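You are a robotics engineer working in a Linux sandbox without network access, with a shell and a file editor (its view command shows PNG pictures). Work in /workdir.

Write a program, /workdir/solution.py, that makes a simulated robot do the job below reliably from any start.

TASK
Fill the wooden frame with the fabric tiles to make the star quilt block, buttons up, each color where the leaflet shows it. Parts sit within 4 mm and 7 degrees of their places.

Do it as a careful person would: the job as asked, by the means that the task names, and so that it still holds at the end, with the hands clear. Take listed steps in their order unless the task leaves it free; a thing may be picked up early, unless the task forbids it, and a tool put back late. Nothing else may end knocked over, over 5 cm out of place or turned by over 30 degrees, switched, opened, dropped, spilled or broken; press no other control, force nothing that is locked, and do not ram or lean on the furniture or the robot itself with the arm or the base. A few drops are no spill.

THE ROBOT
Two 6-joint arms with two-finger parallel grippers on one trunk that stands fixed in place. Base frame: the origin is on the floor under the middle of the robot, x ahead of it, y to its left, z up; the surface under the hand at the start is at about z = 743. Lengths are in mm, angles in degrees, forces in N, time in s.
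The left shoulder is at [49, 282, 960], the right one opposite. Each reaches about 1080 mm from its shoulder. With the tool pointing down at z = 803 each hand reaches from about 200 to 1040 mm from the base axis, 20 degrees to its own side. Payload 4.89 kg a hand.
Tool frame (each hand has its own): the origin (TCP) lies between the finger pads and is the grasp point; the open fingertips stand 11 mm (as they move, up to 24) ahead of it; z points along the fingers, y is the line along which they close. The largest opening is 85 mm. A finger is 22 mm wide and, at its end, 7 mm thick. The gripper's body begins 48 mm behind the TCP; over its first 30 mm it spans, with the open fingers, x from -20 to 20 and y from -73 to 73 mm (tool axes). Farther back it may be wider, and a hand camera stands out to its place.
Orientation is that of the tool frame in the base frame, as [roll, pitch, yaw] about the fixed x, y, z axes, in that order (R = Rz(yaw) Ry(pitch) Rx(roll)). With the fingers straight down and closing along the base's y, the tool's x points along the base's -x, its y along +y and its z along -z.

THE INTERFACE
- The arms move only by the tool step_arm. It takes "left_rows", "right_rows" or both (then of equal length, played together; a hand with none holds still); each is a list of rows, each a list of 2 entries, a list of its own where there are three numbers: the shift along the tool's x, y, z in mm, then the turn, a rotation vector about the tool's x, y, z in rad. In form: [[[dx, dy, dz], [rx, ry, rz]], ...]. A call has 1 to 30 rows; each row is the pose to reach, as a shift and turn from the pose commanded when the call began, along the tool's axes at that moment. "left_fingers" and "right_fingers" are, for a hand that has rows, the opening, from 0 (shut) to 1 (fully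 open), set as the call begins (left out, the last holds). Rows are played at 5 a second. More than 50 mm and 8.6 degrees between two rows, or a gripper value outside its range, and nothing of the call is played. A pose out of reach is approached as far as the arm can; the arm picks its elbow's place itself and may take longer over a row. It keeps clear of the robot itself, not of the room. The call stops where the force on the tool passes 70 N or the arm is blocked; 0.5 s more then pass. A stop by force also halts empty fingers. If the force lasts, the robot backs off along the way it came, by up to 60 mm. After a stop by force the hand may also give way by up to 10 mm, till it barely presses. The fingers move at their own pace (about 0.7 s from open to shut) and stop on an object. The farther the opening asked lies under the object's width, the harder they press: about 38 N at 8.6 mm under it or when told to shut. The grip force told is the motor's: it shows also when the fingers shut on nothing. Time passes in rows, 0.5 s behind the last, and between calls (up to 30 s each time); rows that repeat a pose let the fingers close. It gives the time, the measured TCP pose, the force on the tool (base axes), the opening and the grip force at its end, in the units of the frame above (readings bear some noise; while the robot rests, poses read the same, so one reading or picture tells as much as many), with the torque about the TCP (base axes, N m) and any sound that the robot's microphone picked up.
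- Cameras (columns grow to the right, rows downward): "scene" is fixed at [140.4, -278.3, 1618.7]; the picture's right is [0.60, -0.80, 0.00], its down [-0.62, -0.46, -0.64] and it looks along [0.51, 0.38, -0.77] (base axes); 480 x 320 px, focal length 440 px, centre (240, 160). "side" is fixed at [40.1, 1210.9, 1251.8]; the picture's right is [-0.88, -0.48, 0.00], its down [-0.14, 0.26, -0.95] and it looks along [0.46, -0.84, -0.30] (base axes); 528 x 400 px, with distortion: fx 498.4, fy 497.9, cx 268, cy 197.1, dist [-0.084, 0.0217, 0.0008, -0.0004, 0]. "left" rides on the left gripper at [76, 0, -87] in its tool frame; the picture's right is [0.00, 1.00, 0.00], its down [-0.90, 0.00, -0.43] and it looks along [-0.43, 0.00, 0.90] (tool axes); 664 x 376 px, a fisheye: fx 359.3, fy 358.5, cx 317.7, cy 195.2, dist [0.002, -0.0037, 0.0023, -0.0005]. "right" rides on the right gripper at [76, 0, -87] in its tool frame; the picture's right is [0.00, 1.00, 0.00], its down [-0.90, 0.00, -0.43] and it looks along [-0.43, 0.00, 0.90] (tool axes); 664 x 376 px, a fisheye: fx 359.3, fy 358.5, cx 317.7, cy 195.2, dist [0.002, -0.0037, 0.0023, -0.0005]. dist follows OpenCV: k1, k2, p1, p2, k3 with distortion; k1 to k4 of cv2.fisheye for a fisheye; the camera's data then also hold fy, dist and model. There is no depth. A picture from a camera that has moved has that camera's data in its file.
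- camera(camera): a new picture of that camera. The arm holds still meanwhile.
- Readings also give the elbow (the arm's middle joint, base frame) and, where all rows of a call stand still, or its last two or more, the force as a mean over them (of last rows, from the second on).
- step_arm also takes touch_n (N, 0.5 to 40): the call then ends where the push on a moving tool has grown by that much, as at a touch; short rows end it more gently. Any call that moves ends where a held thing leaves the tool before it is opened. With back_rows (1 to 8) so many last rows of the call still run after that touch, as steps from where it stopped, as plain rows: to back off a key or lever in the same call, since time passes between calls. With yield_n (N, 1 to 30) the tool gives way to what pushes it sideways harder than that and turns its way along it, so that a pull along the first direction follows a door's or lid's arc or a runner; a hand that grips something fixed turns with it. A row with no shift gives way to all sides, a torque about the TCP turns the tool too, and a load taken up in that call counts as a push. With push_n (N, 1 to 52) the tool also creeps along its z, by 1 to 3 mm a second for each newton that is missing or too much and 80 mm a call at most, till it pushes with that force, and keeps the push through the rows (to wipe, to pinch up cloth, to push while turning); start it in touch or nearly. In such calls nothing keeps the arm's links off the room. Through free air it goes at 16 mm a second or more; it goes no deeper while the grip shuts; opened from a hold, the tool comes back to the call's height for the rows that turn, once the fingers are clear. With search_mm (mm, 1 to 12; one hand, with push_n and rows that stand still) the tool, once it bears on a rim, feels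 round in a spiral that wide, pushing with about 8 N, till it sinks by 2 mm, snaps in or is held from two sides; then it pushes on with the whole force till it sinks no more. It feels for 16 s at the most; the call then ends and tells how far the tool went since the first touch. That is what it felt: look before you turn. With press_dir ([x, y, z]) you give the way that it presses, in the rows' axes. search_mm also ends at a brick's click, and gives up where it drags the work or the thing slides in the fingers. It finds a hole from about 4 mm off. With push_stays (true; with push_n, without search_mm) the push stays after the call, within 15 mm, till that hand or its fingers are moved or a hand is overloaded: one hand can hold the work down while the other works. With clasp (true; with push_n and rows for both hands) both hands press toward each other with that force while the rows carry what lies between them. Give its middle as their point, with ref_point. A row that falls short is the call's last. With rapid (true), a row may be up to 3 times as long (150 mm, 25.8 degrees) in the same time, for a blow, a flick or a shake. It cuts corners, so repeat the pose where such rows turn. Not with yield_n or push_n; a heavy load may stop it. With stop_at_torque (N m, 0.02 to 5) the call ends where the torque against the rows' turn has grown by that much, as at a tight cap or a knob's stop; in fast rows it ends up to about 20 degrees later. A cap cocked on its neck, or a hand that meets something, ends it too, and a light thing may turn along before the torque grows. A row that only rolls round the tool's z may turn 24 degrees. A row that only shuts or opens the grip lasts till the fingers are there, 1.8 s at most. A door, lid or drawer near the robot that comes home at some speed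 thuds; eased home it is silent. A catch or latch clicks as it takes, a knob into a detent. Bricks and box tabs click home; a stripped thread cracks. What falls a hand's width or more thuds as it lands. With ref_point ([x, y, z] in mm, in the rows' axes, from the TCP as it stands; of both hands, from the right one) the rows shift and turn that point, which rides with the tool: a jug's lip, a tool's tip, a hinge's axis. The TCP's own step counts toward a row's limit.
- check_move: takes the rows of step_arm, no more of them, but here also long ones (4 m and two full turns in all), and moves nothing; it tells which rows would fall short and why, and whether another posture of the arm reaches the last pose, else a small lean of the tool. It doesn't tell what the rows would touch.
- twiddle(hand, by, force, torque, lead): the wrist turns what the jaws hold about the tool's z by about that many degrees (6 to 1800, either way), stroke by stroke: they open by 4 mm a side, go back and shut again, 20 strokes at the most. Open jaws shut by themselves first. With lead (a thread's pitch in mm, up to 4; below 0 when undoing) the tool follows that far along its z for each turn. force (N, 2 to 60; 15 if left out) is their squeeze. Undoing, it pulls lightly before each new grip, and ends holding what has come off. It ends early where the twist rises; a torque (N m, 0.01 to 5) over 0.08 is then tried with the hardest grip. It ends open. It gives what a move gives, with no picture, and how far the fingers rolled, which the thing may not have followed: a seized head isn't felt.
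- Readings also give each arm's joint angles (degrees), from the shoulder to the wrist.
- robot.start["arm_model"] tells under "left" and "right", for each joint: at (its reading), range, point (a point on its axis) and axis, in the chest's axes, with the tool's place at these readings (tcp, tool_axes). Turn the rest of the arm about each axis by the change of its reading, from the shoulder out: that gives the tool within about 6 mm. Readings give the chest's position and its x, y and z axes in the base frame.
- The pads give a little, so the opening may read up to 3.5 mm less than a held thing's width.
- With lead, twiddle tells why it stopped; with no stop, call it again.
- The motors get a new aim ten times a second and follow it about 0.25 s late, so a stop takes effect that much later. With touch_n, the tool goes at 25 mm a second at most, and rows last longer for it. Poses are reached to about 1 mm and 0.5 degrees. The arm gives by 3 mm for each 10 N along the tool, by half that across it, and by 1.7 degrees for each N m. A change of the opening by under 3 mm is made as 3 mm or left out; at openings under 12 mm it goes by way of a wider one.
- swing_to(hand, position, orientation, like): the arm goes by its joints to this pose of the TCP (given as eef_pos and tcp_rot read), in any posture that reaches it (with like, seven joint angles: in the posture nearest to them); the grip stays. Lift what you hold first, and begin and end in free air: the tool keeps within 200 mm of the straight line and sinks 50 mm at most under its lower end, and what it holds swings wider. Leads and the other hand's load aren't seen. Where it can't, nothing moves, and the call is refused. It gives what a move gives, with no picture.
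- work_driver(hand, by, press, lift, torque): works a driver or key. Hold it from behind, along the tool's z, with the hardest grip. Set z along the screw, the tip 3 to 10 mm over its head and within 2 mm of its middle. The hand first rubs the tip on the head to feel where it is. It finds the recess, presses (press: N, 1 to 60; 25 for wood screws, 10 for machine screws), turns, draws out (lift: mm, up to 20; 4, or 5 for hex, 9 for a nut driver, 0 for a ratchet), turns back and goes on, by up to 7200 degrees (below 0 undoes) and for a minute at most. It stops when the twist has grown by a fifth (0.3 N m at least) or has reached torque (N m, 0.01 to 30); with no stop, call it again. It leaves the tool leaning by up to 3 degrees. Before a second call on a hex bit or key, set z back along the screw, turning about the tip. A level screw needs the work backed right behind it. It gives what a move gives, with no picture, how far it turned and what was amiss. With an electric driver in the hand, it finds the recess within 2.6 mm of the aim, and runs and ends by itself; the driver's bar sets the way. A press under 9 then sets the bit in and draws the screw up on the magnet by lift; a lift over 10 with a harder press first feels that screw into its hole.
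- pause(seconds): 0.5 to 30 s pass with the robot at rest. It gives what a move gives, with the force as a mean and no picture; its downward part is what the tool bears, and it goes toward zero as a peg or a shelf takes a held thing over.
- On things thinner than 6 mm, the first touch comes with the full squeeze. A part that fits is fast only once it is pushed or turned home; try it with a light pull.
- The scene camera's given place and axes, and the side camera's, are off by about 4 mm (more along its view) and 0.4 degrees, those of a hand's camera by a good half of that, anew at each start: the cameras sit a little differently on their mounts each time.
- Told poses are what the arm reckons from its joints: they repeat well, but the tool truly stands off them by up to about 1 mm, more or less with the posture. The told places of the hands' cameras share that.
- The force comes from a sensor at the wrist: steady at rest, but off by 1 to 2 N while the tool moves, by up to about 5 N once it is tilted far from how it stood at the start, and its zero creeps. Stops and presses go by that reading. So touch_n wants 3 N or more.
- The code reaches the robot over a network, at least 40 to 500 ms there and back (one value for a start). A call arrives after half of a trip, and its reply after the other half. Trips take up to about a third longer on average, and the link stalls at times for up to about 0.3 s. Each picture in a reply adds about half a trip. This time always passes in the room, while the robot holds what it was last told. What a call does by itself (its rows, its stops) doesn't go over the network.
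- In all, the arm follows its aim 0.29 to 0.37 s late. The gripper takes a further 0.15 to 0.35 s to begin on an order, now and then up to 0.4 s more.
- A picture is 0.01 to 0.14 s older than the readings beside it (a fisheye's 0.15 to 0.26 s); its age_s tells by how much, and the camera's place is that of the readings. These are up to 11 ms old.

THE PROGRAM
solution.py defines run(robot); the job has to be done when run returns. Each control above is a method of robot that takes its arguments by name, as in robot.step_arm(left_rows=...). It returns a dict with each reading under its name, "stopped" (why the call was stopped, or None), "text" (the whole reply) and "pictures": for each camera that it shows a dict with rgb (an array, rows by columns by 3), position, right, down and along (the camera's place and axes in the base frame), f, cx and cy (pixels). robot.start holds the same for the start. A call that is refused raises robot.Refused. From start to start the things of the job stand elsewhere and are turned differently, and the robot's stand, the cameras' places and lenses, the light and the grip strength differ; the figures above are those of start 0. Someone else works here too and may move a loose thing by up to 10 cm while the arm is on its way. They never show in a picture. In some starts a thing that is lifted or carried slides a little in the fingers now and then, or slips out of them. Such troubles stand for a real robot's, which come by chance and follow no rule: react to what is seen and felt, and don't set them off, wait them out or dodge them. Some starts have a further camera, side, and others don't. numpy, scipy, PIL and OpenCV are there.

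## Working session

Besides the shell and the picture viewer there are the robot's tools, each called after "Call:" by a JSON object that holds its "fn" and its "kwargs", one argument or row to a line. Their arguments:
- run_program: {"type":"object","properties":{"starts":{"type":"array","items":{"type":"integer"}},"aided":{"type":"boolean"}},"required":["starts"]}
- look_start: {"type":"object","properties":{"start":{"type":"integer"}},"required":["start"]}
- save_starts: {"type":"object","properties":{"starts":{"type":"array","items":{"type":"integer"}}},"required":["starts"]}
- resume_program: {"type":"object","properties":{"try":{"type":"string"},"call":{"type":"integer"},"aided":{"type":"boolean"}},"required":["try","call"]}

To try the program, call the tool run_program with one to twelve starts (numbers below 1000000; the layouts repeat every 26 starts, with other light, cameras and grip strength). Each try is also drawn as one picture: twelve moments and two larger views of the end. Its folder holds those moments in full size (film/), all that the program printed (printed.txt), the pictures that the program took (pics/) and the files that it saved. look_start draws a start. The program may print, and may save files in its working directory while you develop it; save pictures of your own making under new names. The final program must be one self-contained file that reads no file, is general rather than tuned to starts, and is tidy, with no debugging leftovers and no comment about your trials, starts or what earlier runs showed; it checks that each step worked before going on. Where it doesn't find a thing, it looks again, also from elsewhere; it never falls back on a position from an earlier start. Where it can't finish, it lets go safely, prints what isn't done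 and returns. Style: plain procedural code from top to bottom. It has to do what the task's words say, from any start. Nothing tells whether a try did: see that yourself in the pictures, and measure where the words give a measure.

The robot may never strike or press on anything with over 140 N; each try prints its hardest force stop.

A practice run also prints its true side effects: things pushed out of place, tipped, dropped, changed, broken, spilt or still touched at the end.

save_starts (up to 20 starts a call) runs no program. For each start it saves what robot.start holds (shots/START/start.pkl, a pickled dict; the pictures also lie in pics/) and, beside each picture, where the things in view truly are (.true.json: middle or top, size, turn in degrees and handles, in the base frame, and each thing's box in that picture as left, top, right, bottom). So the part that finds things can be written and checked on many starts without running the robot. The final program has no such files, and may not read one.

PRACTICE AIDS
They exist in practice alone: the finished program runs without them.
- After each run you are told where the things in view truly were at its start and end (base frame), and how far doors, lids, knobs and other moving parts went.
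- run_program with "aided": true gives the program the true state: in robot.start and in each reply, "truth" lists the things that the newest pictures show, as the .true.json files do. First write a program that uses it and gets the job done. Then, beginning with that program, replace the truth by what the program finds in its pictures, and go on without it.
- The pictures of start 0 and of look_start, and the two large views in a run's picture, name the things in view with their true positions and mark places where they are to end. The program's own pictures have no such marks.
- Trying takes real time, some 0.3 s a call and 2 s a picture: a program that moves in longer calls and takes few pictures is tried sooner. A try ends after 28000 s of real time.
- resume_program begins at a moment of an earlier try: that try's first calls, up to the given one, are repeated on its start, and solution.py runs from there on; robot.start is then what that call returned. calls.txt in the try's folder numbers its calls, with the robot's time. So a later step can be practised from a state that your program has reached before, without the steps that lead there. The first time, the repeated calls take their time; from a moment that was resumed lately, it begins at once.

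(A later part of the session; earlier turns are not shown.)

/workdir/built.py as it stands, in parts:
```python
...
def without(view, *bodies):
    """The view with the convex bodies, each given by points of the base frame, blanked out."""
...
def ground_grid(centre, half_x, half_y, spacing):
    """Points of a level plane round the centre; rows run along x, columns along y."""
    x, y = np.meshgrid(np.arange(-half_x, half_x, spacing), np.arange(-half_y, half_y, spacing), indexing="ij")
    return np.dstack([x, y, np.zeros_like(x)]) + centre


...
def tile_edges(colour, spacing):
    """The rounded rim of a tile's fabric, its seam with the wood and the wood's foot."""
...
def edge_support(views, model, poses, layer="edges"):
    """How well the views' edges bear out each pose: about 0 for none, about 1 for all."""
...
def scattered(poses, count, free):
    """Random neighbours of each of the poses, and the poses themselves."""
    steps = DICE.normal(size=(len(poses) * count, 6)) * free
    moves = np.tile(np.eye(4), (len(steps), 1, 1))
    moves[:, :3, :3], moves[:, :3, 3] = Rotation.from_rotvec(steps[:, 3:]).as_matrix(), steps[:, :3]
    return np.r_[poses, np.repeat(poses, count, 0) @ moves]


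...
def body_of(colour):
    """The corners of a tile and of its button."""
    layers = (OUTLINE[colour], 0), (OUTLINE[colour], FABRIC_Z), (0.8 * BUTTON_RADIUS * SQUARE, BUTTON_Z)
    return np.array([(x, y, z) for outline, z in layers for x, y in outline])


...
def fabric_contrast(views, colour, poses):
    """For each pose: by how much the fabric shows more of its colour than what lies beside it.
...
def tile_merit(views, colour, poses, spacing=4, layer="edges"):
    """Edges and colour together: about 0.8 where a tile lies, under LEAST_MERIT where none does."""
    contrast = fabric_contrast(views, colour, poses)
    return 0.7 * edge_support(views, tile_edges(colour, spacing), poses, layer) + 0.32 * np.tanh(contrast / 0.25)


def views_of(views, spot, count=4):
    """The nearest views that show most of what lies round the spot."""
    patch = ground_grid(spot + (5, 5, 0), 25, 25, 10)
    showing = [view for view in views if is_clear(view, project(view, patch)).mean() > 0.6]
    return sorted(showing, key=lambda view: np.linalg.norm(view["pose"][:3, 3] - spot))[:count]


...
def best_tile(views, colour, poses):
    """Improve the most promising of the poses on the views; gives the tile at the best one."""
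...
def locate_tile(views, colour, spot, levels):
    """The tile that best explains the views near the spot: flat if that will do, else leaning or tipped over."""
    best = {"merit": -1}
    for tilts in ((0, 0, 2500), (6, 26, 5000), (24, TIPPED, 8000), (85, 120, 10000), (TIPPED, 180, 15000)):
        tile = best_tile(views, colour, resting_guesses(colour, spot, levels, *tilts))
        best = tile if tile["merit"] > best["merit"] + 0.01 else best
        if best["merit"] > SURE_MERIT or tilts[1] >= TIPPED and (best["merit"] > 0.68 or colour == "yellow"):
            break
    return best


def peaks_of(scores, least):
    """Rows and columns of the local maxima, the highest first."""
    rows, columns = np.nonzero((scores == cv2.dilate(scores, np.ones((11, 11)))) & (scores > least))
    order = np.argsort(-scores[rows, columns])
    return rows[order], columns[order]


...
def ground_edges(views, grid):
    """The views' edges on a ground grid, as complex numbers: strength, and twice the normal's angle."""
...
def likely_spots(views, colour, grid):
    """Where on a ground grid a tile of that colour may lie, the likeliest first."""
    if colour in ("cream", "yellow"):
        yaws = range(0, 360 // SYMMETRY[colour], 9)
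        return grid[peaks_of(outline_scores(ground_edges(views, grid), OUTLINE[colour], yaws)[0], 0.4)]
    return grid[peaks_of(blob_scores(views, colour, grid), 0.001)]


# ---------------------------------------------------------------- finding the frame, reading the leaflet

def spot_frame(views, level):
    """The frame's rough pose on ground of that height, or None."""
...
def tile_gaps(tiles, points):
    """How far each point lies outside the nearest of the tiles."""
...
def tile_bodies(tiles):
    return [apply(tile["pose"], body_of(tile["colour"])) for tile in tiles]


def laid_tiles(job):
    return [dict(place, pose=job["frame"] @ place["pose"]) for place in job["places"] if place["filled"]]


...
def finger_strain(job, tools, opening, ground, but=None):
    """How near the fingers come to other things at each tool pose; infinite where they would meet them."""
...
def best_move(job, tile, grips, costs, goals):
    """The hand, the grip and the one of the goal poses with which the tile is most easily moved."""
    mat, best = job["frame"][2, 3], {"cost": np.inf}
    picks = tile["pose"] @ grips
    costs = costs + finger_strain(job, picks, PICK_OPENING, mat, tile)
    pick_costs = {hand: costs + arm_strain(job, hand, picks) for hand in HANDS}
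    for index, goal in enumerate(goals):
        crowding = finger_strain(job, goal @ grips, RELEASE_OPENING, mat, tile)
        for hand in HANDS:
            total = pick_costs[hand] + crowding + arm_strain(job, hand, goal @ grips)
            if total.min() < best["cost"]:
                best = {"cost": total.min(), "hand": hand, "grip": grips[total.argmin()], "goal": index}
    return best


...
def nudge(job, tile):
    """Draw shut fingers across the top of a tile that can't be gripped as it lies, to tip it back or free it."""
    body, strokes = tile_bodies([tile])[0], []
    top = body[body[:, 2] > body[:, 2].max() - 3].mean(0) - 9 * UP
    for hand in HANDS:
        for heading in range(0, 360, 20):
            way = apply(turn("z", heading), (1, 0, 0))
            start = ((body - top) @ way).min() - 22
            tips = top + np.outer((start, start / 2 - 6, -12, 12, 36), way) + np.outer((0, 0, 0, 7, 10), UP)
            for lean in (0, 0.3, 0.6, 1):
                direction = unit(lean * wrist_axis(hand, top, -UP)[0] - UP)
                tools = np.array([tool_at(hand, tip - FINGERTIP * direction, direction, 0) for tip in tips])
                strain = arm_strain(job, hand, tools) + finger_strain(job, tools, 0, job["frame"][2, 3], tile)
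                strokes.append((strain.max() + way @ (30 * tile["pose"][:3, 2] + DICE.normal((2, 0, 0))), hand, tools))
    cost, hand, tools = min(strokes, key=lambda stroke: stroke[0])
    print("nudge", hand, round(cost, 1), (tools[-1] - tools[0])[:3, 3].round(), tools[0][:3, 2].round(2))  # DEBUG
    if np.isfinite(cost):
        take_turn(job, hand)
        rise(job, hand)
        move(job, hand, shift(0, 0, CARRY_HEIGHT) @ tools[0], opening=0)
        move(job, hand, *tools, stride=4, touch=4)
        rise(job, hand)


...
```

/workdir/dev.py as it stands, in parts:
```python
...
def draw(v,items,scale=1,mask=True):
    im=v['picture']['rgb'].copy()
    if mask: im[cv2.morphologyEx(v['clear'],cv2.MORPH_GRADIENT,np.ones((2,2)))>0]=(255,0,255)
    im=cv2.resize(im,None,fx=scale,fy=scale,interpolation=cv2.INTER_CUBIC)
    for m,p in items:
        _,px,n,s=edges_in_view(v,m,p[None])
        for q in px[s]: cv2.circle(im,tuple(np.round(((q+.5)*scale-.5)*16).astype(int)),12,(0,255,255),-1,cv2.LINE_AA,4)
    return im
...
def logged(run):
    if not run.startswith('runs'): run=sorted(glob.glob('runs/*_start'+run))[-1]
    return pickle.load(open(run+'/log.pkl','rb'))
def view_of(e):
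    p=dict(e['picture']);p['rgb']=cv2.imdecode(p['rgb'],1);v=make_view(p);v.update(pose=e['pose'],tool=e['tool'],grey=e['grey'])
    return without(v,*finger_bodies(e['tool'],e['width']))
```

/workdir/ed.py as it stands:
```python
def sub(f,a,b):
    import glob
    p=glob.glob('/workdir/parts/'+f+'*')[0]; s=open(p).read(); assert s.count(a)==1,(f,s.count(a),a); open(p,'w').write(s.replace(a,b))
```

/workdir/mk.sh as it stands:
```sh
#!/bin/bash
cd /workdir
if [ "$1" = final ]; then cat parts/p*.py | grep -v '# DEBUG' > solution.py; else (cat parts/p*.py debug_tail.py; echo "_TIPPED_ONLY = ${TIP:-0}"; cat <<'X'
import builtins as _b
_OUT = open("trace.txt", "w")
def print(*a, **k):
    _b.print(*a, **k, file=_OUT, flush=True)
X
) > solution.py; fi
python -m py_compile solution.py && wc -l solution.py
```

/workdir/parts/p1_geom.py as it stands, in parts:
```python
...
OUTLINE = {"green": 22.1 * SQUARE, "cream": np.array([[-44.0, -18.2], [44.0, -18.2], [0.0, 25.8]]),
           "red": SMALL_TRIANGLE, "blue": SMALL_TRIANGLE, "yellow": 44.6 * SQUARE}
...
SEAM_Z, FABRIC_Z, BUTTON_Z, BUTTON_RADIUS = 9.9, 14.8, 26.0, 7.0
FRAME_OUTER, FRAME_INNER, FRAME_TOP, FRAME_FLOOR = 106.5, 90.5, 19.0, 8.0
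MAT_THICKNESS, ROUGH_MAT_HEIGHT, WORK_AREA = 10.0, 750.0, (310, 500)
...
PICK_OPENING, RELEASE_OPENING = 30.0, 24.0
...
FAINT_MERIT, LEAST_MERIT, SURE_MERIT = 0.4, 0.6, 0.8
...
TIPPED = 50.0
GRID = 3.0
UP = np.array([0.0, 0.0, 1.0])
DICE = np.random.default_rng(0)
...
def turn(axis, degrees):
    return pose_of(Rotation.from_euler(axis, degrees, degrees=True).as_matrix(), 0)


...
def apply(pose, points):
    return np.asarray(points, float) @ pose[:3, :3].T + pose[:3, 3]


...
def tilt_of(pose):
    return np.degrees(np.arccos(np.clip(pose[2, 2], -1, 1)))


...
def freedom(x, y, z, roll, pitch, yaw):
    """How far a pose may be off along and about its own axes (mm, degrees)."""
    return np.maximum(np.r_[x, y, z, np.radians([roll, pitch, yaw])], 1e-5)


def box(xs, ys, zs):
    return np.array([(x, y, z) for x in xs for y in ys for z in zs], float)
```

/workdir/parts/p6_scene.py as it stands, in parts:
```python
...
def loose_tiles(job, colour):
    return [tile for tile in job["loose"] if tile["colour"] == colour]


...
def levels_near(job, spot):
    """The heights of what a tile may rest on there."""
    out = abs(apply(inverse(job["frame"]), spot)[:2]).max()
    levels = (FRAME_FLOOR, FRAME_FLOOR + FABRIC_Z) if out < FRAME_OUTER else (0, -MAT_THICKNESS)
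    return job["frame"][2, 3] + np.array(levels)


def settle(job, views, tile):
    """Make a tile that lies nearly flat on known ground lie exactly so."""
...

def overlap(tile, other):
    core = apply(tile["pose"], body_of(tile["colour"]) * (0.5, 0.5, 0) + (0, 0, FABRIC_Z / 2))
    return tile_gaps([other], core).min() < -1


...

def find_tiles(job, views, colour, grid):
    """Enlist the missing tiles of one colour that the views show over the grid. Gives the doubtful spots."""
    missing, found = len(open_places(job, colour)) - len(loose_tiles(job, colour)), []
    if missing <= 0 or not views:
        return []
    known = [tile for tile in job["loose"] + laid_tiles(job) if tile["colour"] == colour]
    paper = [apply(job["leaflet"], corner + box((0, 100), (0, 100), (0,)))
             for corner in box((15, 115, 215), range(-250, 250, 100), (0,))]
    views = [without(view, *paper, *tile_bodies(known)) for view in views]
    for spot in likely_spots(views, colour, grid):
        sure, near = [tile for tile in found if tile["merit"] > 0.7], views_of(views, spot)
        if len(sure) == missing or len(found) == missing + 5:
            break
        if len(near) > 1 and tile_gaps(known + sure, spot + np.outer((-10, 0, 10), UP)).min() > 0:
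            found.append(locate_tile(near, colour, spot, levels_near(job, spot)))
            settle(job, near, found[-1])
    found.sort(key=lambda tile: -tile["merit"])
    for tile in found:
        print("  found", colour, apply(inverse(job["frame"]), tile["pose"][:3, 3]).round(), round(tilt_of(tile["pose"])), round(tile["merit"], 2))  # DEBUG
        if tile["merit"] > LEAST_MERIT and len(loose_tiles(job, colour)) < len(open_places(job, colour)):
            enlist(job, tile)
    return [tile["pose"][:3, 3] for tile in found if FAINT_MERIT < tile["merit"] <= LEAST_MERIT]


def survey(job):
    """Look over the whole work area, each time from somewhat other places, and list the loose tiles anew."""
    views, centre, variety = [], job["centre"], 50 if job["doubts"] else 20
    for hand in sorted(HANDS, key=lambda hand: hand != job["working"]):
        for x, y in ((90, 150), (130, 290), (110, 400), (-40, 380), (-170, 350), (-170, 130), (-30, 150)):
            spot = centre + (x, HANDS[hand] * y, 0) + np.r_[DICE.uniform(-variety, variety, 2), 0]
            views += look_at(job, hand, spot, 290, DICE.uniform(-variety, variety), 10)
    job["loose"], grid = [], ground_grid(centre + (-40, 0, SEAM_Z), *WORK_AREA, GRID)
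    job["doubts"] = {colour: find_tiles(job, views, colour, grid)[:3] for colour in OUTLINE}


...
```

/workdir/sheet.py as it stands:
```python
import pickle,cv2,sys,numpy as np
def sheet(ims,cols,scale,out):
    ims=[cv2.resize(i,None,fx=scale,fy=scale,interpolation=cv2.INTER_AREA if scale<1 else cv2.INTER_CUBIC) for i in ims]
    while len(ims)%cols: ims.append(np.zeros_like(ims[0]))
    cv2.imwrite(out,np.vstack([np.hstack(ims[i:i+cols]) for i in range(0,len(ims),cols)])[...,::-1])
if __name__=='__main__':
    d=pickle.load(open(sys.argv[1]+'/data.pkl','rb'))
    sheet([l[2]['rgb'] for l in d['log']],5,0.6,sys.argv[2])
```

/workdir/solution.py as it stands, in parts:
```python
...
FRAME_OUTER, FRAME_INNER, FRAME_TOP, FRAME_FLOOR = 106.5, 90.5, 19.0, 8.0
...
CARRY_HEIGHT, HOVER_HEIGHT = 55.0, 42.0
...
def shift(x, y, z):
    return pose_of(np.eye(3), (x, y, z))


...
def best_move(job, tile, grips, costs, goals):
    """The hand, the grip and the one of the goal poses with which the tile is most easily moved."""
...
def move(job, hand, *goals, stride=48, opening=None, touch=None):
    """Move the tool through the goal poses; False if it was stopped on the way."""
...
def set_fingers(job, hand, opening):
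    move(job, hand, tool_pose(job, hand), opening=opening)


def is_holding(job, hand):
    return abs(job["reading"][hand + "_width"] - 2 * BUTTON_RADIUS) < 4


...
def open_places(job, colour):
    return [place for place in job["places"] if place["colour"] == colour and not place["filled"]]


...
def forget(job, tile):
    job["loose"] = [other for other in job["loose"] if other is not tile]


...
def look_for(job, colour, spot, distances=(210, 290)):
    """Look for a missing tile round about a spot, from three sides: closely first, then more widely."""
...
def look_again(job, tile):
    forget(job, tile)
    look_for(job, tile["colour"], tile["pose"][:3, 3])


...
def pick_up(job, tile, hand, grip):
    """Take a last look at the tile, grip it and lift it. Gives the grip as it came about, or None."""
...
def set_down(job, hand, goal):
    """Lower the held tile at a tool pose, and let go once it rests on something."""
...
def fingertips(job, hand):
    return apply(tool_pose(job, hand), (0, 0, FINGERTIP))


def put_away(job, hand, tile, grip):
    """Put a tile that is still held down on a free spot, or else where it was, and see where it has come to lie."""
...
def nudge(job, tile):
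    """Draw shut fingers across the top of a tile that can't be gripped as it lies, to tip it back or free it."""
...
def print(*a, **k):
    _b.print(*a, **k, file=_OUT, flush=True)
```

```bash
cd /workdir && python - <<'E'
import glob,re
for d in sorted(glob.glob('runs/009_*')+glob.glob('runs/010_*')):
    T=[re.sub(r'^(  #\d+)+','',l).strip() for l in open(d+'/trace.txt')]
    for i,l in enumerate(T):
        if l.startswith('gripped') and abs(float(l.split()[1])-14)<3 and T[i+1].startswith('found') and not T[i-2].startswith('shift'):
            print(d[-8:],T[i-2][:70],'->',T[i+1])
        if re.match(r'\d+ \w+ \w+ [\d.inf]+ False',l): print(d[-8:],'inway',l)
E
python - <<'E'
from ed import sub
sub('p7','''    grip = pick_up(job, tile, plan["hand"], plan["grip"]) if "hand" in plan else nudge(job, tile)
    if grip is None:
        look_again(job, tile)
        return
    forget(job, tile)
    set_down(job, plan["hand"], goals[plan["goal"]] @ grip)
    if is_holding(job, plan["hand"]):
        set_down(job, plan["hand"], tile["pose"] @ grip)
    look_for(job, tile["colour"], fingertips(job, plan["hand"]))
''','''    if hand is None:
        nudge(job, tile)
    grip = None if hand is None else pick_up(job, tile, hand, plan["grip"])
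    if grip is None:
        look_again(job, tile)
        return
    forget(job, tile)
    set_down(job, hand, goals[plan["goal"]] @ grip)
    if is_holding(job, hand):
        set_down(job, hand, tile["pose"] @ grip)
    look_for(job, tile["colour"], fingertips(job, hand))
''')
sub('p7','''    plan = best_move(job, tile, grips, costs, goals)
''','''    plan = best_move(job, tile, grips, costs, goals)
    hand = plan["hand"]
''')
sub('p4','{"cost": np.inf}','{"cost": np.inf, "hand": None}')
sub('p4','with which the tile is most easily moved."""','with which the tile is most easily moved, if any."""')
sub('p7','5 * (plan.get("hand") != job["working"]))','5 * (plan["hand"] != job["working"]))')
sub('p7','elif tile is plan["tile"] and "hand" in plan:','elif tile is plan["tile"] and plan["hand"]:')
sub('p7','''    grip = pick_up(job, tile, hand, plan["grip"])
    if grip is None:
''','''    grip = pick_up(job, tile, hand, plan["grip"])
    if grip is None:
        print(f"A {tile['colour']} tile could not be taken where it was seen; looking again.")
''')
sub('p7','''    if not place["filled"]:
        put_away(job, hand, tile, grip)
''','''    if not place["filled"]:
        trouble = "does not sit right" if laid else "needs a new grip" if is_holding(job, hand) else "has slipped out"
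        print(f"A {tile['colour']} tile {trouble}; it will be taken up again.")
        put_away(job, hand, tile, grip)
''')
E
./mk.sh final; awk 'length>120{print FNR": "$0}' solution.py
```

```text
start101 359 red left 2.1 [-170. -369.  -10.] 0 to [58. 32.] lean 0 -> found red [-117. -276.    0.] 0 0.89
_start99 501 yellow left 2.1 True [113. 345.   1.] 0 to [0. 0.] lean 9 -> found yellow [113. 344.  -0.] 0 0.91
1258 solution.py
```

```bash
cd /workdir && cat > drop_tail.py <<'E'
_set_in, _DROPS = set_in, {}
def set_in(job, hand, grip, place, spin):
    r = _DROPS.setdefault("rng", np.random.default_rng(int(job["frame"][0, 3] * 1000)))
    c = place["colour"]; n = _DROPS.setdefault(c, 1 if c == "yellow" else r.integers(1, 4))
    if n == len(open_places(job, c)):
        _DROPS[c] = -1
        move(job, hand, shift(*r.uniform(-45, 45, 2), CARRY_HEIGHT - FRAME_FLOOR) @ job["frame"] @ place["pose"] @ spin @ grip)
        set_fingers(job, hand, 30); print("T-DROP", c)
        return False
    return _set_in(job, hand, grip, place, spin)
E
./mk.sh; cat drop_tail.py >> solution.py
```

```text
1317 solution.py
```

Call:
{"fn": "run_program", "kwargs": {
  "starts": [100,102,103,78]
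}}

```text
start 100: the program ran to its end; ended at 2158 s after 964 calls; force stops 0; side effects: none; picture: runs/011_start100/film.png
truly, at the start (base frame, mm): block frame middle [749.0, 302.0, 761.0], turned -84.0 degrees; large square tile middle [854.0, 587.0, 765.0], turned 103.0 degrees; small square tile middle [866.0, 466.0, 765.0], turned -159.0 degrees; small square tile middle [582.0, 616.0, 765.0], turned -156.0 degrees; small square tile middle [570.0, 401.0, 760.0], turned 168.0 degrees; small square tile middle [785.0, -47.0, 765.0], turned 23.0 degrees; large triangle tile middle [629.0, 490.0, 765.0], turned 92.0 degrees; large triangle tile middle [725.0, 566.0, 765.0], turned 172.0 degrees; large triangle tile middle [872.0, 123.0, 765.0], turned -81.0 degrees; large triangle tile middle [619.0, 18.0, 760.0], turned -125.0 degrees; small triangle tile middle [765.0, 474.0, 765.0], turned 11.0 degrees; small triangle tile middle [714.0, 83.0, 765.0], turned 123.0 degrees; small triangle tile middle [862.0, 52.0, 765.0], turned 88.0 degrees; small triangle tile middle [617.0, 104.0, 764.0], turned -87.0 degrees; small triangle tile middle [557.0, 506.0, 760.0], turned 26.0 degrees; small triangle tile middle [804.0, 131.0, 765.0], turned -90.0 degrees
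truly, at the end (base frame, mm): block frame middle [749.0, 302.0, 761.0], turned -84.0 degrees; large square tile middle [749.0, 301.0, 773.0], turned 95.0 degrees; small square tile middle [824.0, 240.0, 773.0], turned -174.0 degrees; small square tile middle [810.0, 376.0, 773.0], turned -174.0 degrees; small square tile middle [616.0, -96.0, 757.0], turned 20.0 degrees; small square tile middle [688.0, 227.0, 773.0], turned 6.0 degrees; large triangle tile middle [742.0, 369.0, 773.0], turned 6.0 degrees; large triangle tile middle [682.0, 294.0, 773.0], turned 96.0 degrees; large triangle tile middle [817.0, 309.0, 773.0], turned -84.0 degrees; large triangle tile middle [756.0, 234.0, 773.0], turned -174.0 degrees; small triangle tile middle [719.0, 367.0, 773.0], turned 5.0 degrees; small triangle tile middle [780.0, 237.0, 773.0], turned -174.0 degrees; small triangle tile middle [685.0, 272.0, 773.0], turned 95.0 degrees; small triangle tile middle [814.0, 332.0, 773.0], turned -84.0 degrees; small triangle tile middle [820.0, 286.0, 773.0], turned 5.0 degrees; small triangle tile middle [733.0, 232.0, 773.0], turned -85.0 degrees

start 102: the program ran to its end; ended at 1320 s after 684 calls; force stops 0; side effects: none; picture: runs/011_start102/film.png
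truly, at the start (base frame, mm): block frame middle [706.0, 159.0, 766.0], turned -91.0 degrees; large square tile middle [842.0, 447.0, 770.0], turned -139.0 degrees; small square tile middle [833.0, 339.0, 770.0], turned -52.0 degrees; small square tile middle [566.0, 512.0, 770.0], turned -160.0 degrees; small square tile middle [519.0, -174.0, 760.0], turned 34.0 degrees; small square tile middle [729.0, -219.0, 770.0], turned -75.0 degrees; large triangle tile middle [639.0, 343.0, 770.0], turned 24.0 degrees; large triangle tile middle [686.0, 470.0, 770.0], turned -95.0 degrees; large triangle tile middle [808.0, -32.0, 770.0], turned -88.0 degrees; large triangle tile middle [539.0, -14.0, 760.0], turned 129.0 degrees; small triangle tile middle [742.0, 329.0, 770.0], turned 4.0 degrees; small triangle tile middle [643.0, -4.0, 770.0], turned 38.0 degrees; small triangle tile middle [791.0, -101.0, 770.0], turned 81.0 degrees; small triangle tile middle [630.0, -109.0, 770.0], turned 3.0 degrees; small triangle tile middle [539.0, 282.0, 760.0], turned 4.0 degrees; small triangle tile middle [742.0, -16.0, 770.0], turned -97.0 degrees
truly, at the end (base frame, mm): block frame middle [706.0, 159.0, 766.0], turned -91.0 degrees; large square tile middle [707.0, 159.0, 778.0], turned 179.0 degrees; small square tile middle [774.0, 90.0, 778.0], turned -91.0 degrees; small square tile middle [775.0, 227.0, 778.0], turned 179.0 degrees; small square tile middle [639.0, 228.0, 778.0], turned 89.0 degrees; small square tile middle [638.0, 92.0, 778.0], turned 0.0 degrees; large triangle tile middle [708.0, 228.0, 778.0], turned -1.0 degrees; large triangle tile middle [775.0, 159.0, 778.0], turned -91.0 degrees; large triangle tile middle [707.0, 91.0, 778.0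], turned 179.0 degrees; large triangle tile middle [638.0, 159.0, 778.0], turned 89.0 degrees; small triangle tile middle [775.0, 181.0, 778.0], turned -91.0 degrees; small triangle tile middle [639.0, 138.0, 778.0], turned 89.0 degrees; small triangle tile middle [729.0, 92.0, 778.0], turned 179.0 degrees; small triangle tile middle [685.0, 228.0, 778.0], turned -1.0 degrees; small triangle tile middle [774.0, 136.0, 778.0], turned -1.0 degrees; small triangle tile middle [683.0, 91.0, 778.0], turned -90.0 degrees

start 103: the program ran to its end; ended at 712 s after 433 calls; force stops 0; side effects: none; picture: runs/011_start103/film.png
truly, at the start (base frame, mm): block frame middle [778.0, 186.0, 760.0], turned -94.0 degrees; large square tile middle [954.0, 490.0, 763.0], turned 97.0 degrees; small square tile middle [891.0, 346.0, 764.0], turned -88.0 degrees; small square tile middle [636.0, 526.0, 759.0], turned -131.0 degrees; small square tile middle [608.0, 323.0, 754.0], turned -153.0 degrees; small square tile middle [781.0, -150.0, 764.0], turned -101.0 degrees; large triangle tile middle [727.0, 389.0, 764.0], turned -80.0 degrees; large triangle tile middle [722.0, 529.0, 764.0], turned 91.0 degrees; large triangle tile middle [867.0, -12.0, 764.0], turned -91.0 degrees; large triangle tile middle [644.0, -101.0, 764.0], turned 82.0 degrees; small triangle tile middle [827.0, 400.0, 764.0], turned -14.0 degrees; small triangle tile middle [605.0, 15.0, 760.0], turned 77.0 degrees; small triangle tile middle [844.0, -80.0, 764.0], turned 78.0 degrees; small triangle tile middle [556.0, -101.0, 754.0], turned -32.0 degrees; small triangle tile middle [610.0, 431.0, 754.0], turned 173.0 degrees; small triangle tile middle [802.0, 9.0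, 764.0], turned -100.0 degrees
truly, at the end (base frame, mm): block frame middle [778.0, 186.0, 760.0], turned -95.0 degrees; large square tile middle [778.0, 186.0, 772.0], turned 85.0 degrees; small square tile middle [715.0, 259.0, 772.0], turned -94.0 degrees; small square tile middle [840.0, 113.0, 772.0], turned 175.0 degrees; small square tile middle [851.0, 249.0, 772.0], turned 175.0 degrees; small square tile middle [705.0, 123.0, 772.0], turned -94.0 degrees; large triangle tile middle [773.0, 118.0, 772.0], turned 176.0 degrees; large triangle tile middle [782.0, 254.0, 772.0], turned -4.0 degrees; large triangle tile middle [846.0, 181.0, 772.0], turned -95.0 degrees; large triangle tile middle [710.0, 191.0, 772.0], turned 86.0 degrees; small triangle tile middle [847.0, 204.0, 772.0], turned -95.0 degrees; small triangle tile middle [796.0, 116.0, 772.0], turned 176.0 degrees; small triangle tile middle [709.0, 169.0, 772.0], turned 85.0 degrees; small triangle tile middle [760.0, 256.0, 772.0], turned -4.0 degrees; small triangle tile middle [713.0, 215.0, 772.0], turned 175.0 degrees; small triangle tile middle [751.0, 119.0, 772.0], turned -94.0 degrees

start 78: the program ran to its end; ended at 1136 s after 598 calls; force stops 0; side effects: none; picture: runs/011_start78/film.png
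truly, at the start (base frame, mm): block frame middle [705.0, 153.0, 752.0], turned -92.0 degrees; large square tile middle [843.0, 428.0, 756.0], turned -5.0 degrees; small square tile middle [812.0, 317.0, 756.0], turned -86.0 degrees; small square tile middle [727.0, 415.0, 756.0], turned 27.0 degrees; small square tile middle [548.0, -8.0, 755.0], turned 145.0 degrees; small square tile middle [722.0, -183.0, 756.0], turned -99.0 degrees; large triangle tile middle [539.0, 374.0, 749.0], turned 6.0 degrees; large triangle tile middle [706.0, 506.0, 756.0], turned 3.0 degrees; large triangle tile middle [802.0, -41.0, 756.0], turned -89.0 degrees; large triangle tile middle [614.0, -213.0, 756.0], turned -104.0 degrees; small triangle tile middle [745.0, 322.0, 756.0], turned 3.0 degrees; small triangle tile middle [519.0, -106.0, 746.0], turned -91.0 degrees; small triangle tile middle [782.0, -110.0, 756.0], turned 80.0 degrees; small triangle tile middle [671.0, -88.0, 756.0], turned -12.0 degrees; small triangle tile middle [531.0, 308.0, 746.0], turned 141.0 degrees; small triangle tile middle [736.0, -23.0, 756.0], turned -98.0 degrees
truly, at the end (base frame, mm): block frame middle [705.0, 153.0, 752.0], turned -92.0 degrees; large square tile middle [706.0, 153.0, 764.0], turned -2.0 degrees; small square tile middle [640.0, 224.0, 764.0], turned -92.0 degrees; small square tile middle [770.0, 83.0, 764.0], turned -2.0 degrees; small square tile middle [776.0, 219.0, 764.0], turned 178.0 degrees; small square tile middle [634.0, 89.0, 764.0], turned -92.0 degrees; large triangle tile middle [637.0, 157.0, 764.0], turned 87.0 degrees; large triangle tile middle [709.0, 222.0, 764.0], turned -2.0 degrees; large triangle tile middle [703.0, 85.0, 764.0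], turned 177.0 degrees; large triangle tile middle [773.0, 151.0, 764.0], turned -92.0 degrees; small triangle tile middle [685.0, 223.0, 764.0], turned -2.0 degrees; small triangle tile middle [774.0, 173.0, 764.0], turned -92.0 degrees; small triangle tile middle [726.0, 84.0, 764.0], turned 178.0 degrees; small triangle tile middle [637.0, 134.0, 764.0], turned 87.0 degrees; small triangle tile middle [731.0, 220.0, 764.0], turned 88.0 degrees; small triangle tile middle [679.0, 86.0, 764.0], turned -93.0 degrees
```

```bash
cd /workdir; python rep.py 100 102 103 78
```

```text
100 t=2112 plans=68 final off 1.7 yaw 0.6 sup 0.70 con 0.27 | g#34:down2.3 T-DROP green #40:shift green None inf #40:nudge right -18.4 [ #44:shift green None inf #44:nudge right -19.4 [ #48:shift green None inf #48:nudge left -20.1 [ #52:shift green None inf #52:nudge left -22.2 [ #56:shift green None inf #56:nudge left -18.7 [-13. #60:shift green None inf #60:nudge left -19.4 [ #81:shift green None inf #81:nudge right -19.6 [-13. #85:shift green None inf #85:nudge right -21.4 [-13. #89:shift green None inf #89:nudge left -20.1 [-13. #93:shift green None inf #93:nudge left -19.6 [-12. #97:shift green None inf #97:nudge right -19.0 [ #101:shift green None inf #101:nudge right -20.6 [ T-DROP cream T-DROP red T-DROP blue b#157:held(0.1 0.1 -0.1 0.52) #159:shift blue None inf #159:nudge left -26.1 [-35. #163:shift blue left 5.1 T-DROP yellow #181:shift green None inf #181:nudge right -19.9 [ #185:shift green right 9.9 g#186:pre0.43 #190:shift green Non
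102 t=1277 plans=43 final off 1.3 yaw 0.3 sup 0.65 con 0.28 | T-DROP green g#32:down2.4 #37:shift red None inf #37:nudge left inf [73. #41:shift green left 7.4 g#42:pre0.46 g#42:w29.6 #46:shift green left 8.9 g#47:w30.4 #51:shift green left 7.9 g#52:pre0.53 g#52:w30.0 #56:shift green left 8.9 g#57:w29.6 #61:shift green left 7.5 g#62:pre0.52 g#62:w29.6 #86:shift red None inf #86:nudge left inf [74. #90:shift red None inf #90:nudge left inf [74. #94:shift red None inf #94:nudge left inf [74. #98:shift red left 2.1 T-DROP cream #128:shift cream left 7.6 c#129:pre0.58 T-DROP red T-DROP blue T-DROP yellow #198:shift green None inf #198:nudge left -18.9 [12. #202:shift green None inf #202:nudge left -20.2 [-13. #206:shift green None inf #206:nudge left -18.7 [-12. #210:shift green None inf #210:nudge left -20.4 [-12. #214:shift green left 7.9 g#215:pre0.58 g#215:w15.6 g#220:blk14
103 t=680 plans=29 final off 1.5 yaw 0.9 sup 0.58 con 0.22 | T-DROP green T-DROP cream c#57:held(0.6 -2.1 -0.2 0.59) c#57:blk6 c#58:held(-0.1 0.3 4.9 0.34) r#75:pre0.01 T-DROP red #101:shift blue right 14.4 T-DROP blue T-DROP yellow
78 t=1101 plans=32 final off 1.5 yaw 0.9 sup 0.73 con 0.28 | T-DROP green g#41:held(1 -0.3 -0 0.58) T-DROP cream c#102:w0.0 #121:shift cream right 4.8 T-DROP red #156:shift red right 5.8 T-DROP blue #177:shift blue left 4.7 T-DROP yellow
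```

```bash
cd /workdir && f(){ sed 's/\(  #[0-9]*\)*\(  #[0-9]*\)/\2/' | cut -c1-70; }; sed -n '/T-DROP green/,$p' runs/011_start100/trace.txt | f | grep 'found green.* 0\.[5-9]' | sed 's/found green//' | tr -s ' ' | tr '\n' ';' | cut -c1-1100; echo; echo; sed -n '/T-DROP green/,/#99/p' runs/011_start102/trace.txt | f | grep 'found \(green\|red\).* 0\.[5-9]' | sed 's/found //' | tr -s ' ' | tr '\n' ';' | cut -c1-800; echo; echo;  sed -n '/T-DROP green/,/#124/p' runs/011_start78/trace.txt | f | grep '#.*found\|DROP' | sed 's/found //' | tr -s ' ' | tr '\n' ';' | cut -c1-700
cat > t26.py <<'E'
from dev import *
ims=[]
for a in sys.argv[1:]:
    r,i=a.split(':');i=int(i);L=logged(r)['log'];e=L[i];v=view_of(e)
    im=draw(v,[(tile_edges(t['colour'],5),t['pose']) for t in L[min(i+2,len(L)-1)]['loose']],mask=False)[40:340,150:490].copy();cv2.putText(im,a,(5,22),0,.7,(0,0,255),2);ims.append(im)
sheet(ims,3,1,'v/a.png')
E
python t26.py 100:38 100:58 100:183 102:39 102:196 102:84
```

```text
 #39 [-180. 72. 15.] 139 0.65; #43 [-176. 28. 16.] 141 0.72; #47 [-176. 22. 16.] 140 0.71; #51 [-176. 5. 13.] 135 0.69; #55 [-176. -17. 16.] 141 0.77; #59 [-177. -22. 16.] 140 0.69; [-177. -22. 16.] 140 0.68; #63 [-177. -39. 15.] 140 0.76; #77 [-178. -39. 14.] 141 0.64; #80 [-177. -39. 15.] 140 0.79; [-177. -38. 14.] 132 0.57; #84 [-189. -84. 15.] 138 0.78; #88 [-193. -103. 15.] 140 0.8; #92 [-202. -125. 16.] 140 0.71; #96 [-206. -161. 15.] 140 0.69; #100 [-204. -182. 15.] 139 0.82; #104 [-199. -226. 15.] 139 0.82; #184 [-177. -261. 13.] 131 0.7; #189 [-177. -262. 14.] 135 0.7; #193 [-172. -276. 13.] 135 0.76; #197 [-173. -277. 19.] 133 0.64; #202 [-172. -278. 13.] 134 0.73; #206 [-172. -281. 14.] 136 0.75; #210 [-172. -282. 15.] 140 0.85; #224 [-171. -282. 14.] 141 0.76; #227 [-172. -282.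 14.] 140 0.8; #231 [-171. -284. 16.] 140 0.79; #235 [-172. -285. 14.] 136 0.72; #239 [-172. -288. 15.] 140 0.84; #243 [-172. -291. 15.] 140 0.84; #247 [-172. -293. 15.] 140 0.88; #251 [-172. -295. 16.] 140 0.85; #258 [-172. -297. 15.] 139 0.87; #262 [-172. -314. 14.] 135 0.69; #266 [-172. -316. 15.


 #30 green [ 33. 132. 22.] 131 0.75; green [130. 258. 0.] 0 0.62; green [170. 95. 27.] 129 0.59; #40 red [96. 10. 32.] 128 0.7; red [ 25. 163. 4.] 25 0.7; red [154. 215. 13.] 161 0.61; #45 green [ 34. 129. 26.] 141 0.91; #50 green [ 34. 125. 23.] 135 0.77; green [176. 144. 21.] 129 0.66; #55 green [ 34. 123. 26.] 141 0.88; #60 green [ 34. 123. 22.] 132 0.71; #65 green [171. 37. 26.] 129 0.71; green [ 35. 124. 20.] 129 0.68; green [170. 103. 27.] 129 0.61; green [164. 165. 31.] 133 0.59; #71 green [ 192. -142. 17.] 87 0.63; green [ 189. -129. 18.] 96 0.6; green [ 30. 126. 18.] 115 0.57; green [189. -78. 18.] 96 0.54; #85 green [ 34. 122. 25.] 140 0.75; red [ 94. -270. -0.] 0 0.85; red [ -63. -177. -0.] 0 0.81; red [ -83. -279. -0.] 0 0.78; red [ 26. 158. 0.] 0 0.77; #89 red [ 26. 158. 0.] 0


T-DROP green; #30 green [110. 89. 14.] 41 0.84; #33 green [-147. -167. -1.] 20 0.91; #51 cream [-173. 220. -5.] 12 0.93;T-DROP cream; #58 cream [-11. 16. 21.] 80 0.54; #61 cream [ 23. 147. 24.] 57 0.58; #75 cream [ 147. -262. 22.] 110 0.52; #78 cream [ 126. -376. 12.] 117 0.41; #81 cream [ 91. -263. 9.] 163 0.55; #84 cream [-76. 88. 57.] 48 0.5; #98 cream [187. 205. 10.] 43 0.76; #101 cream [197. 192. -0.] 42 0.7; #105 cream [157. 27. 9.] 94 0.63; #111 cream [-9. 2. 21.] 90 0.73; #114 cream [ 76. -89. 24.] 102 0.56; #117 cream [-30. 11. 27.] 90 0.72; #120 cream [-30. 12. 27.] 91 0.76; #125 cream [-224. -92. -10.] 0 0.95;
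```

View /workdir/v/a.png

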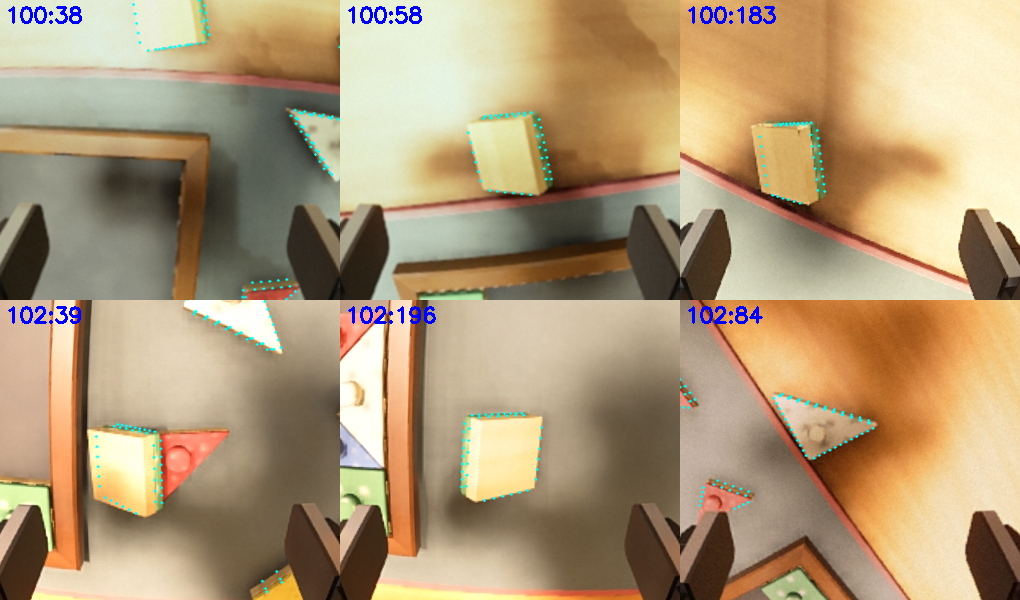

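```bash
cd /workdir && rm -rf parts_011; cp -r parts parts_011 && python - <<'E'
from ed import sub
sub('p3','(85, 120, 10000), (TIPPED, 180, 15000)):','(85, 145, 16000), (TIPPED, 180, 16000)):')
sub('p3','''        if best["merit"] > SURE_MERIT or tilts[1] >= TIPPED and (best["merit"] > 0.68 or colour == "yellow"):
            break
    return best
''','''        if best["merit"] > SURE_MERIT or tilts[1] >= TIPPED and (best["merit"] > 0.72 or colour == "yellow"):
            break
    for _ in range(3 if tilt_of(best["pose"]) > 6 and best["merit"] > FAINT_MERIT else 0):
        tile = best_tile(views, colour, scattered(best["pose"][None], 800, freedom(4, 4, 4, 10, 10, 10)))
        best = max(best, tile, key=lambda tile: tile["merit"])
    return best
''')
sub('p3','''

# ---------------------------------------------------------------- finding the frame, reading''','''

def busy_spots(views, grid):
    """Where on a ground grid edges run in several directions, as round any small thing, the busiest first."""
    edges = ground_edges(views, grid)
    return grid[peaks_of(gaussian_filter(abs(edges), 6) - abs(gaussian_filter(edges, 6)), 0.01)]


# ---------------------------------------------------------------- finding the frame, reading''')
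s=open('parts/p6_scene.py').read()
a=s.index('def find_tiles'); b=s.index('    found.sort')
s=s[:a]+'''def find_tiles(job, views, colour, grid):
    """Enlist the missing tiles of one colour that the views show over the grid. Gives the doubtful spots."""
    missing, found = len(open_places(job, colour)) - len(loose_tiles(job, colour)), []
    if missing <= 0 or not views:
        return []
    known = job["loose"] + laid_tiles(job)
    alike = [tile for tile in known if tile["colour"] == colour]
    paper = [apply(job["leaflet"], corner + box((0, 100), (0, 100), (0,)))
             for corner in box((15, 115, 215), range(-250, 250, 100), (0,))]
    blanked = [without(view, *paper, *tile_bodies(alike)) for view in views]
    bare = [without(view, *tile_bodies(known)) for view in blanked]
    for spots, most in ((likely_spots(blanked, colour, grid), missing + 4), (busy_spots(bare, grid), missing + 9)):
        for spot in spots:
            sure, near = [tile for tile in found if tile["merit"] > 0.7], views_of(views, spot)
            if len(sure) == missing or len(found) == most:
                break
            if len(views_of(blanked, spot)) > 1 and tile_gaps(alike + sure, spot + box([0], [0], (-10, 0, 10))).min() > 0:
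                found.append(locate_tile(near, colour, spot, levels_near(job, spot)))
                settle(job, near, found[-1])
                if any(other.get("merit", np.inf) > found[-1]["merit"] for other in rivals_of(found[-1], known + sure)):
                    found[-1]["merit"] = 0
'''+s[b:]
a=s.index('def overlap'); b=s.index('def find_tiles')
s=s[:a]+'''def rivals_of(tile, others):
    """Those of the others that would take up the same room as the tile."""
    cores = [apply(one["pose"], body_of(one["colour"]) * (0.5, 0.5, 0) + FABRIC_Z / 2 * UP) for one in [tile] + others]
    return [other for other, core in zip(others, cores[1:])
            if min(tile_gaps([other], cores[0]).min(), tile_gaps([tile], core).min()) < -1]


def enlist(job, tile):
    """Add a tile to the loose ones, in place of fainter sightings at the same spot."""
    rivals = rivals_of(tile, job["loose"])
    if all(other["merit"] < tile["merit"] for other in rivals):
        for other in rivals:
            forget(job, other)
        job["loose"].append(tile)


'''+s[b:]
open('parts/p6_scene.py','w').write(s)
sub('p6','''    job["doubts"] = {colour: find_tiles(job, views, colour, grid)[:3] for colour in OUTLINE}
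''','''    for colour in 2 * list(OUTLINE):
        job["doubts"][colour] = find_tiles(job, views, colour, grid)[:3]
''')
sub('p4','''    costs = costs + finger_strain(job, picks, PICK_OPENING, mat, tile)
''','''    ground = np.clip(tile_bodies([tile])[0][:, 2].min(), mat - MAT_THICKNESS, mat)
    costs = costs + finger_strain(job, picks, PICK_OPENING, ground, tile)
''')
sub('p7','''    """Draw shut fingers across the top of a tile that can't be gripped as it lies, to tip it back or free it."""
    body, strokes = tile_bodies([tile])[0], []
    top = body[body[:, 2] > body[:, 2].max() - 3].mean(0) - 9 * UP
''','''    """Draw shut fingers across the top of a tile that can't be gripped as it lies.

    One that stands on a side is tipped back; any other is drawn nearer and turned.
    """
    body, strokes = tile_bodies([tile])[0], []
    top = DICE.choice(body[body[:, 2] > body[:, 2].max() - 3]) - 9 * UP
    wanted = DICE.normal((-3, 0, 0), 2) - 30 * (TIPPED < tilt_of(tile["pose"]) < 125) * tile["pose"][:3, 2]
''')
sub('p7','strain.max() + way @ (30 * tile["pose"][:3, 2] + DICE.normal((2, 0, 0)))','strain.max() - way @ wanted')
E
cat > t27.py <<'E'
from dev import *
import io,contextlib
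for a in sys.argv[1:]:
    r,i,k=a.split(':');i=int(i);D=logged(r);L=D['log'];job=D['job'];e=L[i]
    for p,f in zip(job['places'],e['filled']): p['filled']=bool(f)
    job['frame']=e['frame'];job['loose']=list(e['loose']);V=[view_of(x) for x in L[i-2:i+1]]
    A=sum(np.eye(3)-np.outer(v['pose'][:3,2],v['pose'][:3,2]) for v in V);spot=np.linalg.solve(A,sum((np.eye(3)-np.outer(v['pose'][:3,2],v['pose'][:3,2]))@v['pose'][:3,3] for v in V));d=np.linalg.norm(V[0]['pose'][:3,3]-spot)
    o=io.StringIO();t=time.time()
    with contextlib.redirect_stdout(o): find_tiles(job,V,k,ground_grid(spot,.75*d,.75*d,GRID))
    print(a,'%.0fs'%(time.time()-t),' '.join(';'.join(o.getvalue().replace('found '+k,'').splitlines()[:3]).split()))
E
python t27.py 78:58:cream 78:61:cream 78:117:cream 100:39:green 100:51:green 100:184:green 100:197:green 102:30:green 102:40:red 102:65:green 93:53:cream 93:57:cream 75:26:blue
```

```text
78:58:cream 3s [89. 56. 24.] 65 0.78; [104. 65. 21.] 119 0.58
78:61:cream 13s [149. -81. 13.] 120 0.57; [96. 69. 9.] 71 0.54; [-90. 122. 10.] 4 0.51
78:117:cream 6s [-30. 11. 26.] 90 0.72; [-45. 27. 20.] 122 0.56; [-43. -27. 20.] 151 0.51
100:39:green 13s [-181. 72. 12.] 135 0.67; [-181. 72. 13.] 135 0.66; [-178. 78. 12.] 34 0.3
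100:51:green 1s [-176. 4. 16.] 140 0.76
100:184:green 1s [-177. -262. 14.] 140 0.87
100:197:green 1s [-172. -278. 15.] 141 0.86
102:30:green 4s [ 33. 131. 26.] 141 0.89; [177. 94. 18.] 130 0.54; [130. 258. 0.] 0 0
102:40:red 1s [ 25. 164. 5.] 22 0.71
102:65:green 2s [ 34. 122. 25.] 141 0.85; [131. 258. 0.] 0 0
93:53:cream 1s [-133. -383. -1.] 34 0.77
93:57:cream 1s [-134. -384. 0.] 35 0.77
75:26:blue 1s [ 166. -373. 8.] 112 0.8
```

```bash
cd /workdir && cat >> t27.py <<'E'
if len(sys.argv)==2: sheet([draw(v,[(tile_edges(k,3),job['loose'][-1]['pose'])],mask=False)[20:356,130:510].copy() for v in V],3,.9,'v/a.png')
E
python t27.py 78:58:cream
```

```text
78:58:cream 3s [89. 56. 24.] 65 0.78; [104. 65. 21.] 119 0.58
```

View /workdir/v/a.png

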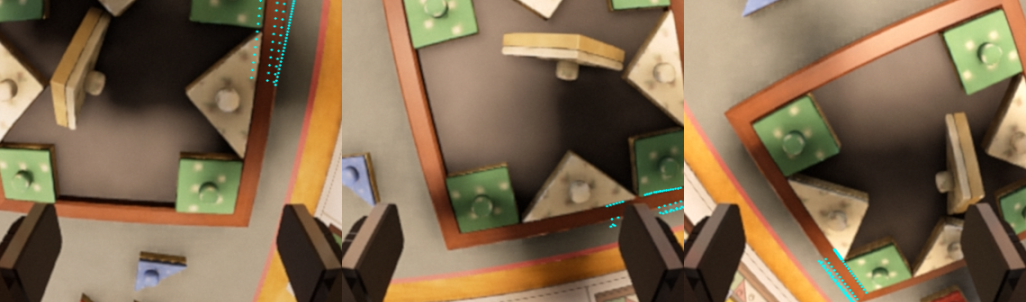

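```bash
cd /workdir && python - <<'E'
from ed import sub
sub('p3','''    """Edges and colour together: about 0.8 where a tile lies, under LEAST_MERIT where none does."""
    contrast = fabric_contrast(views, colour, poses)
    return 0.7 * edge_support(views, tile_edges(colour, spacing), poses, layer) + 0.32 * np.tanh(contrast / 0.25)
''','''    """Edges and colour together: about 0.8 where a tile lies, under LEAST_MERIT where none does.

    Long straight lines look like a tipped tile seen edge on, so edges that run on past the corners count against it.
    """
    model, tipped = tile_edges(colour, spacing), poses[:, 2, 2] < np.cos(np.radians(TIPPED - 10))
    support = edge_support(views, model, poses, layer)
    if tipped.any():
        onward = np.ptp(OUTLINE[colour]) * np.pad(model[:, 3:6], ((0, 0), (0, 10)))
        beyond = np.r_[(model + onward)[::2], (model - onward)[1::2]]
        support[tipped] -= np.maximum(edge_support(views, beyond, poses[tipped], layer) - 0.1, 0)
    return 0.7 * support + 0.32 * np.tanh(fabric_contrast(views, colour, poses) / 0.25)
''')
E
python t27.py 78:58:cream 78:61:cream 78:117:cream 78:30:green 78:98:cream 100:39:green 100:51:green 102:30:green 102:65:green 75:26:blue 55:26:red 58:26:red 69:26:blue
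```

```text
78:58:cream 14s [90. 75. 23.] 61 0.57; [102. 64. 24.] 118 0.56; [ 6. -130. 14.] 34 0.48
78:61:cream 18s [-91. 91. 1.] 110 0.59; [94. 92. -0.] 97 0.5; [ 91. -76. 20.] 70 0.49
78:117:cream 9s [-30. 11. 27.] 90 0.72; [-42. 29. 10.] 137 0.58; [-46. -1. 24.] 91 0.47
78:30:green 1s [110. 89. 14.] 41 0.8
78:98:cream 0s 
100:39:green 15s [56. 62. 44.] 94 0.68; [-181. 72. 12.] 134 0.66; [-181. 72. 13.] 135 0.66
100:51:green 2s [-176. 4. 16.] 140 0.76
102:30:green 4s [ 33. 131. 26.] 141 0.89; [149. 108. -2.] 40 0.35; [130. 258. 0.] 0 0
102:65:green 3s [ 34. 122. 25.] 141 0.86; [131. 258. 0.] 0 0
75:26:blue 1s [ 166. -373. 9.] 113 0.79
55:26:red 1s [ 158. -320. 2.] 90 0.84
58:26:red 1s [-164. -216. 8.] 114 0.86
69:26:blue 1s [ 121. -398. 8.] 113 0.79
```

```bash
cd /workdir && python - <<'E'
from ed import sub
sub('p3','''def busy_spots(views, grid):
    """Where on a ground grid edges run in several directions, as round any small thing, the busiest first."""
    edges = ground_edges(views, grid)
    return grid[peaks_of(gaussian_filter(abs(edges), 6) - abs(gaussian_filter(edges, 6)), 0.01)]
''','''def busy_spots(views, grid):
    """Where on a ground grid edges crowd together, as on any small thing however it lies, the busiest first."""
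    strength = abs(ground_edges(views, grid))
    return grid[peaks_of(gaussian_filter(strength, 6) - gaussian_filter(strength, 14), 0.01)]
''')
s=open('parts/p6_scene.py').read()
a=s.index('    bare = [without'); b=s.index('    found.sort')
s=s[:a]+'''    wall = box((FRAME_INNER, FRAME_OUTER), (-FRAME_OUTER, 0, FRAME_OUTER), (0, FRAME_TOP))
    walls = [apply(job["frame"] @ turn("z", side), wall) for side in range(0, 360, 90)]
    bare = [without(view, *walls, *tile_bodies(known)) for view in blanked]
    for spots, most in ((likely_spots(blanked, colour, grid), missing + 4), (busy_spots(bare, grid), missing + 8)):
        for spot in spots:
            sure, near = [tile for tile in found if tile["merit"] > 0.7], views_of(blanked, spot)
            if len(sure) == missing or len(found) == most:
                break
            if len(near) > 1 and tile_gaps(alike + sure, spot + np.outer((-10, 0, 10), UP)).min() > 0:
                tile = locate_tile(near, colour, spot, levels_near(job, spot))
                whole = tile_merit(views_of(views, spot), colour, tile["pose"][None])[0]
                settle(job, near, tile)
                outdone = any(other.get("merit", np.inf) > tile["merit"] for other in rivals_of(tile, known + sure))
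                found.append(dict(tile, merit=0 if outdone else min(tile["merit"], whole + 0.05)))
'''+s[b:]
open('parts/p6_scene.py','w').write(s)
E
python t27.py 78:58:cream 78:61:cream 78:117:cream 78:30:green 100:39:green 100:184:green 102:30:green 102:40:red 102:65:green 75:26:blue 93:53:cream
```

```text
78:58:cream 4s [-6. 5. 31.] 90 0.71; [90. 47. 47.] 120 0.57
78:61:cream 14s [-7. 3. 28.] 90 0.69; [198. -31. -6.] 32 0.67; [ 189. -137. 7.] 37 0.6
78:117:cream 8s [-30. 11. 26.] 90 0.72; [-30. 32. 43.] 82 0.46; [-42. -8. 14.] 49 0
78:30:green 1s [110. 89. 14.] 41 0.8
100:39:green 13s [-181. 72. 12.] 135 0.67; [-181. 72. 12.] 135 0.67; [-182. 81. 6.] 45 0.4
100:184:green 2s [-177. -262. 14.] 140 0.87
102:30:green 4s [ 33. 131. 26.] 141 0.89; [147. 108. 0.] 38 0.34; [130. 258. 0.] 0 0
102:40:red 1s [ 26. 169. -3.] 6 0.7
102:65:green 3s [ 34. 122. 25.] 141 0.85; [133. 262. 4.] 11 0
75:26:blue 1s [ 166. -373. 9.] 113 0.79
93:53:cream 1s [-133. -386. -9.] 13 0.76
```

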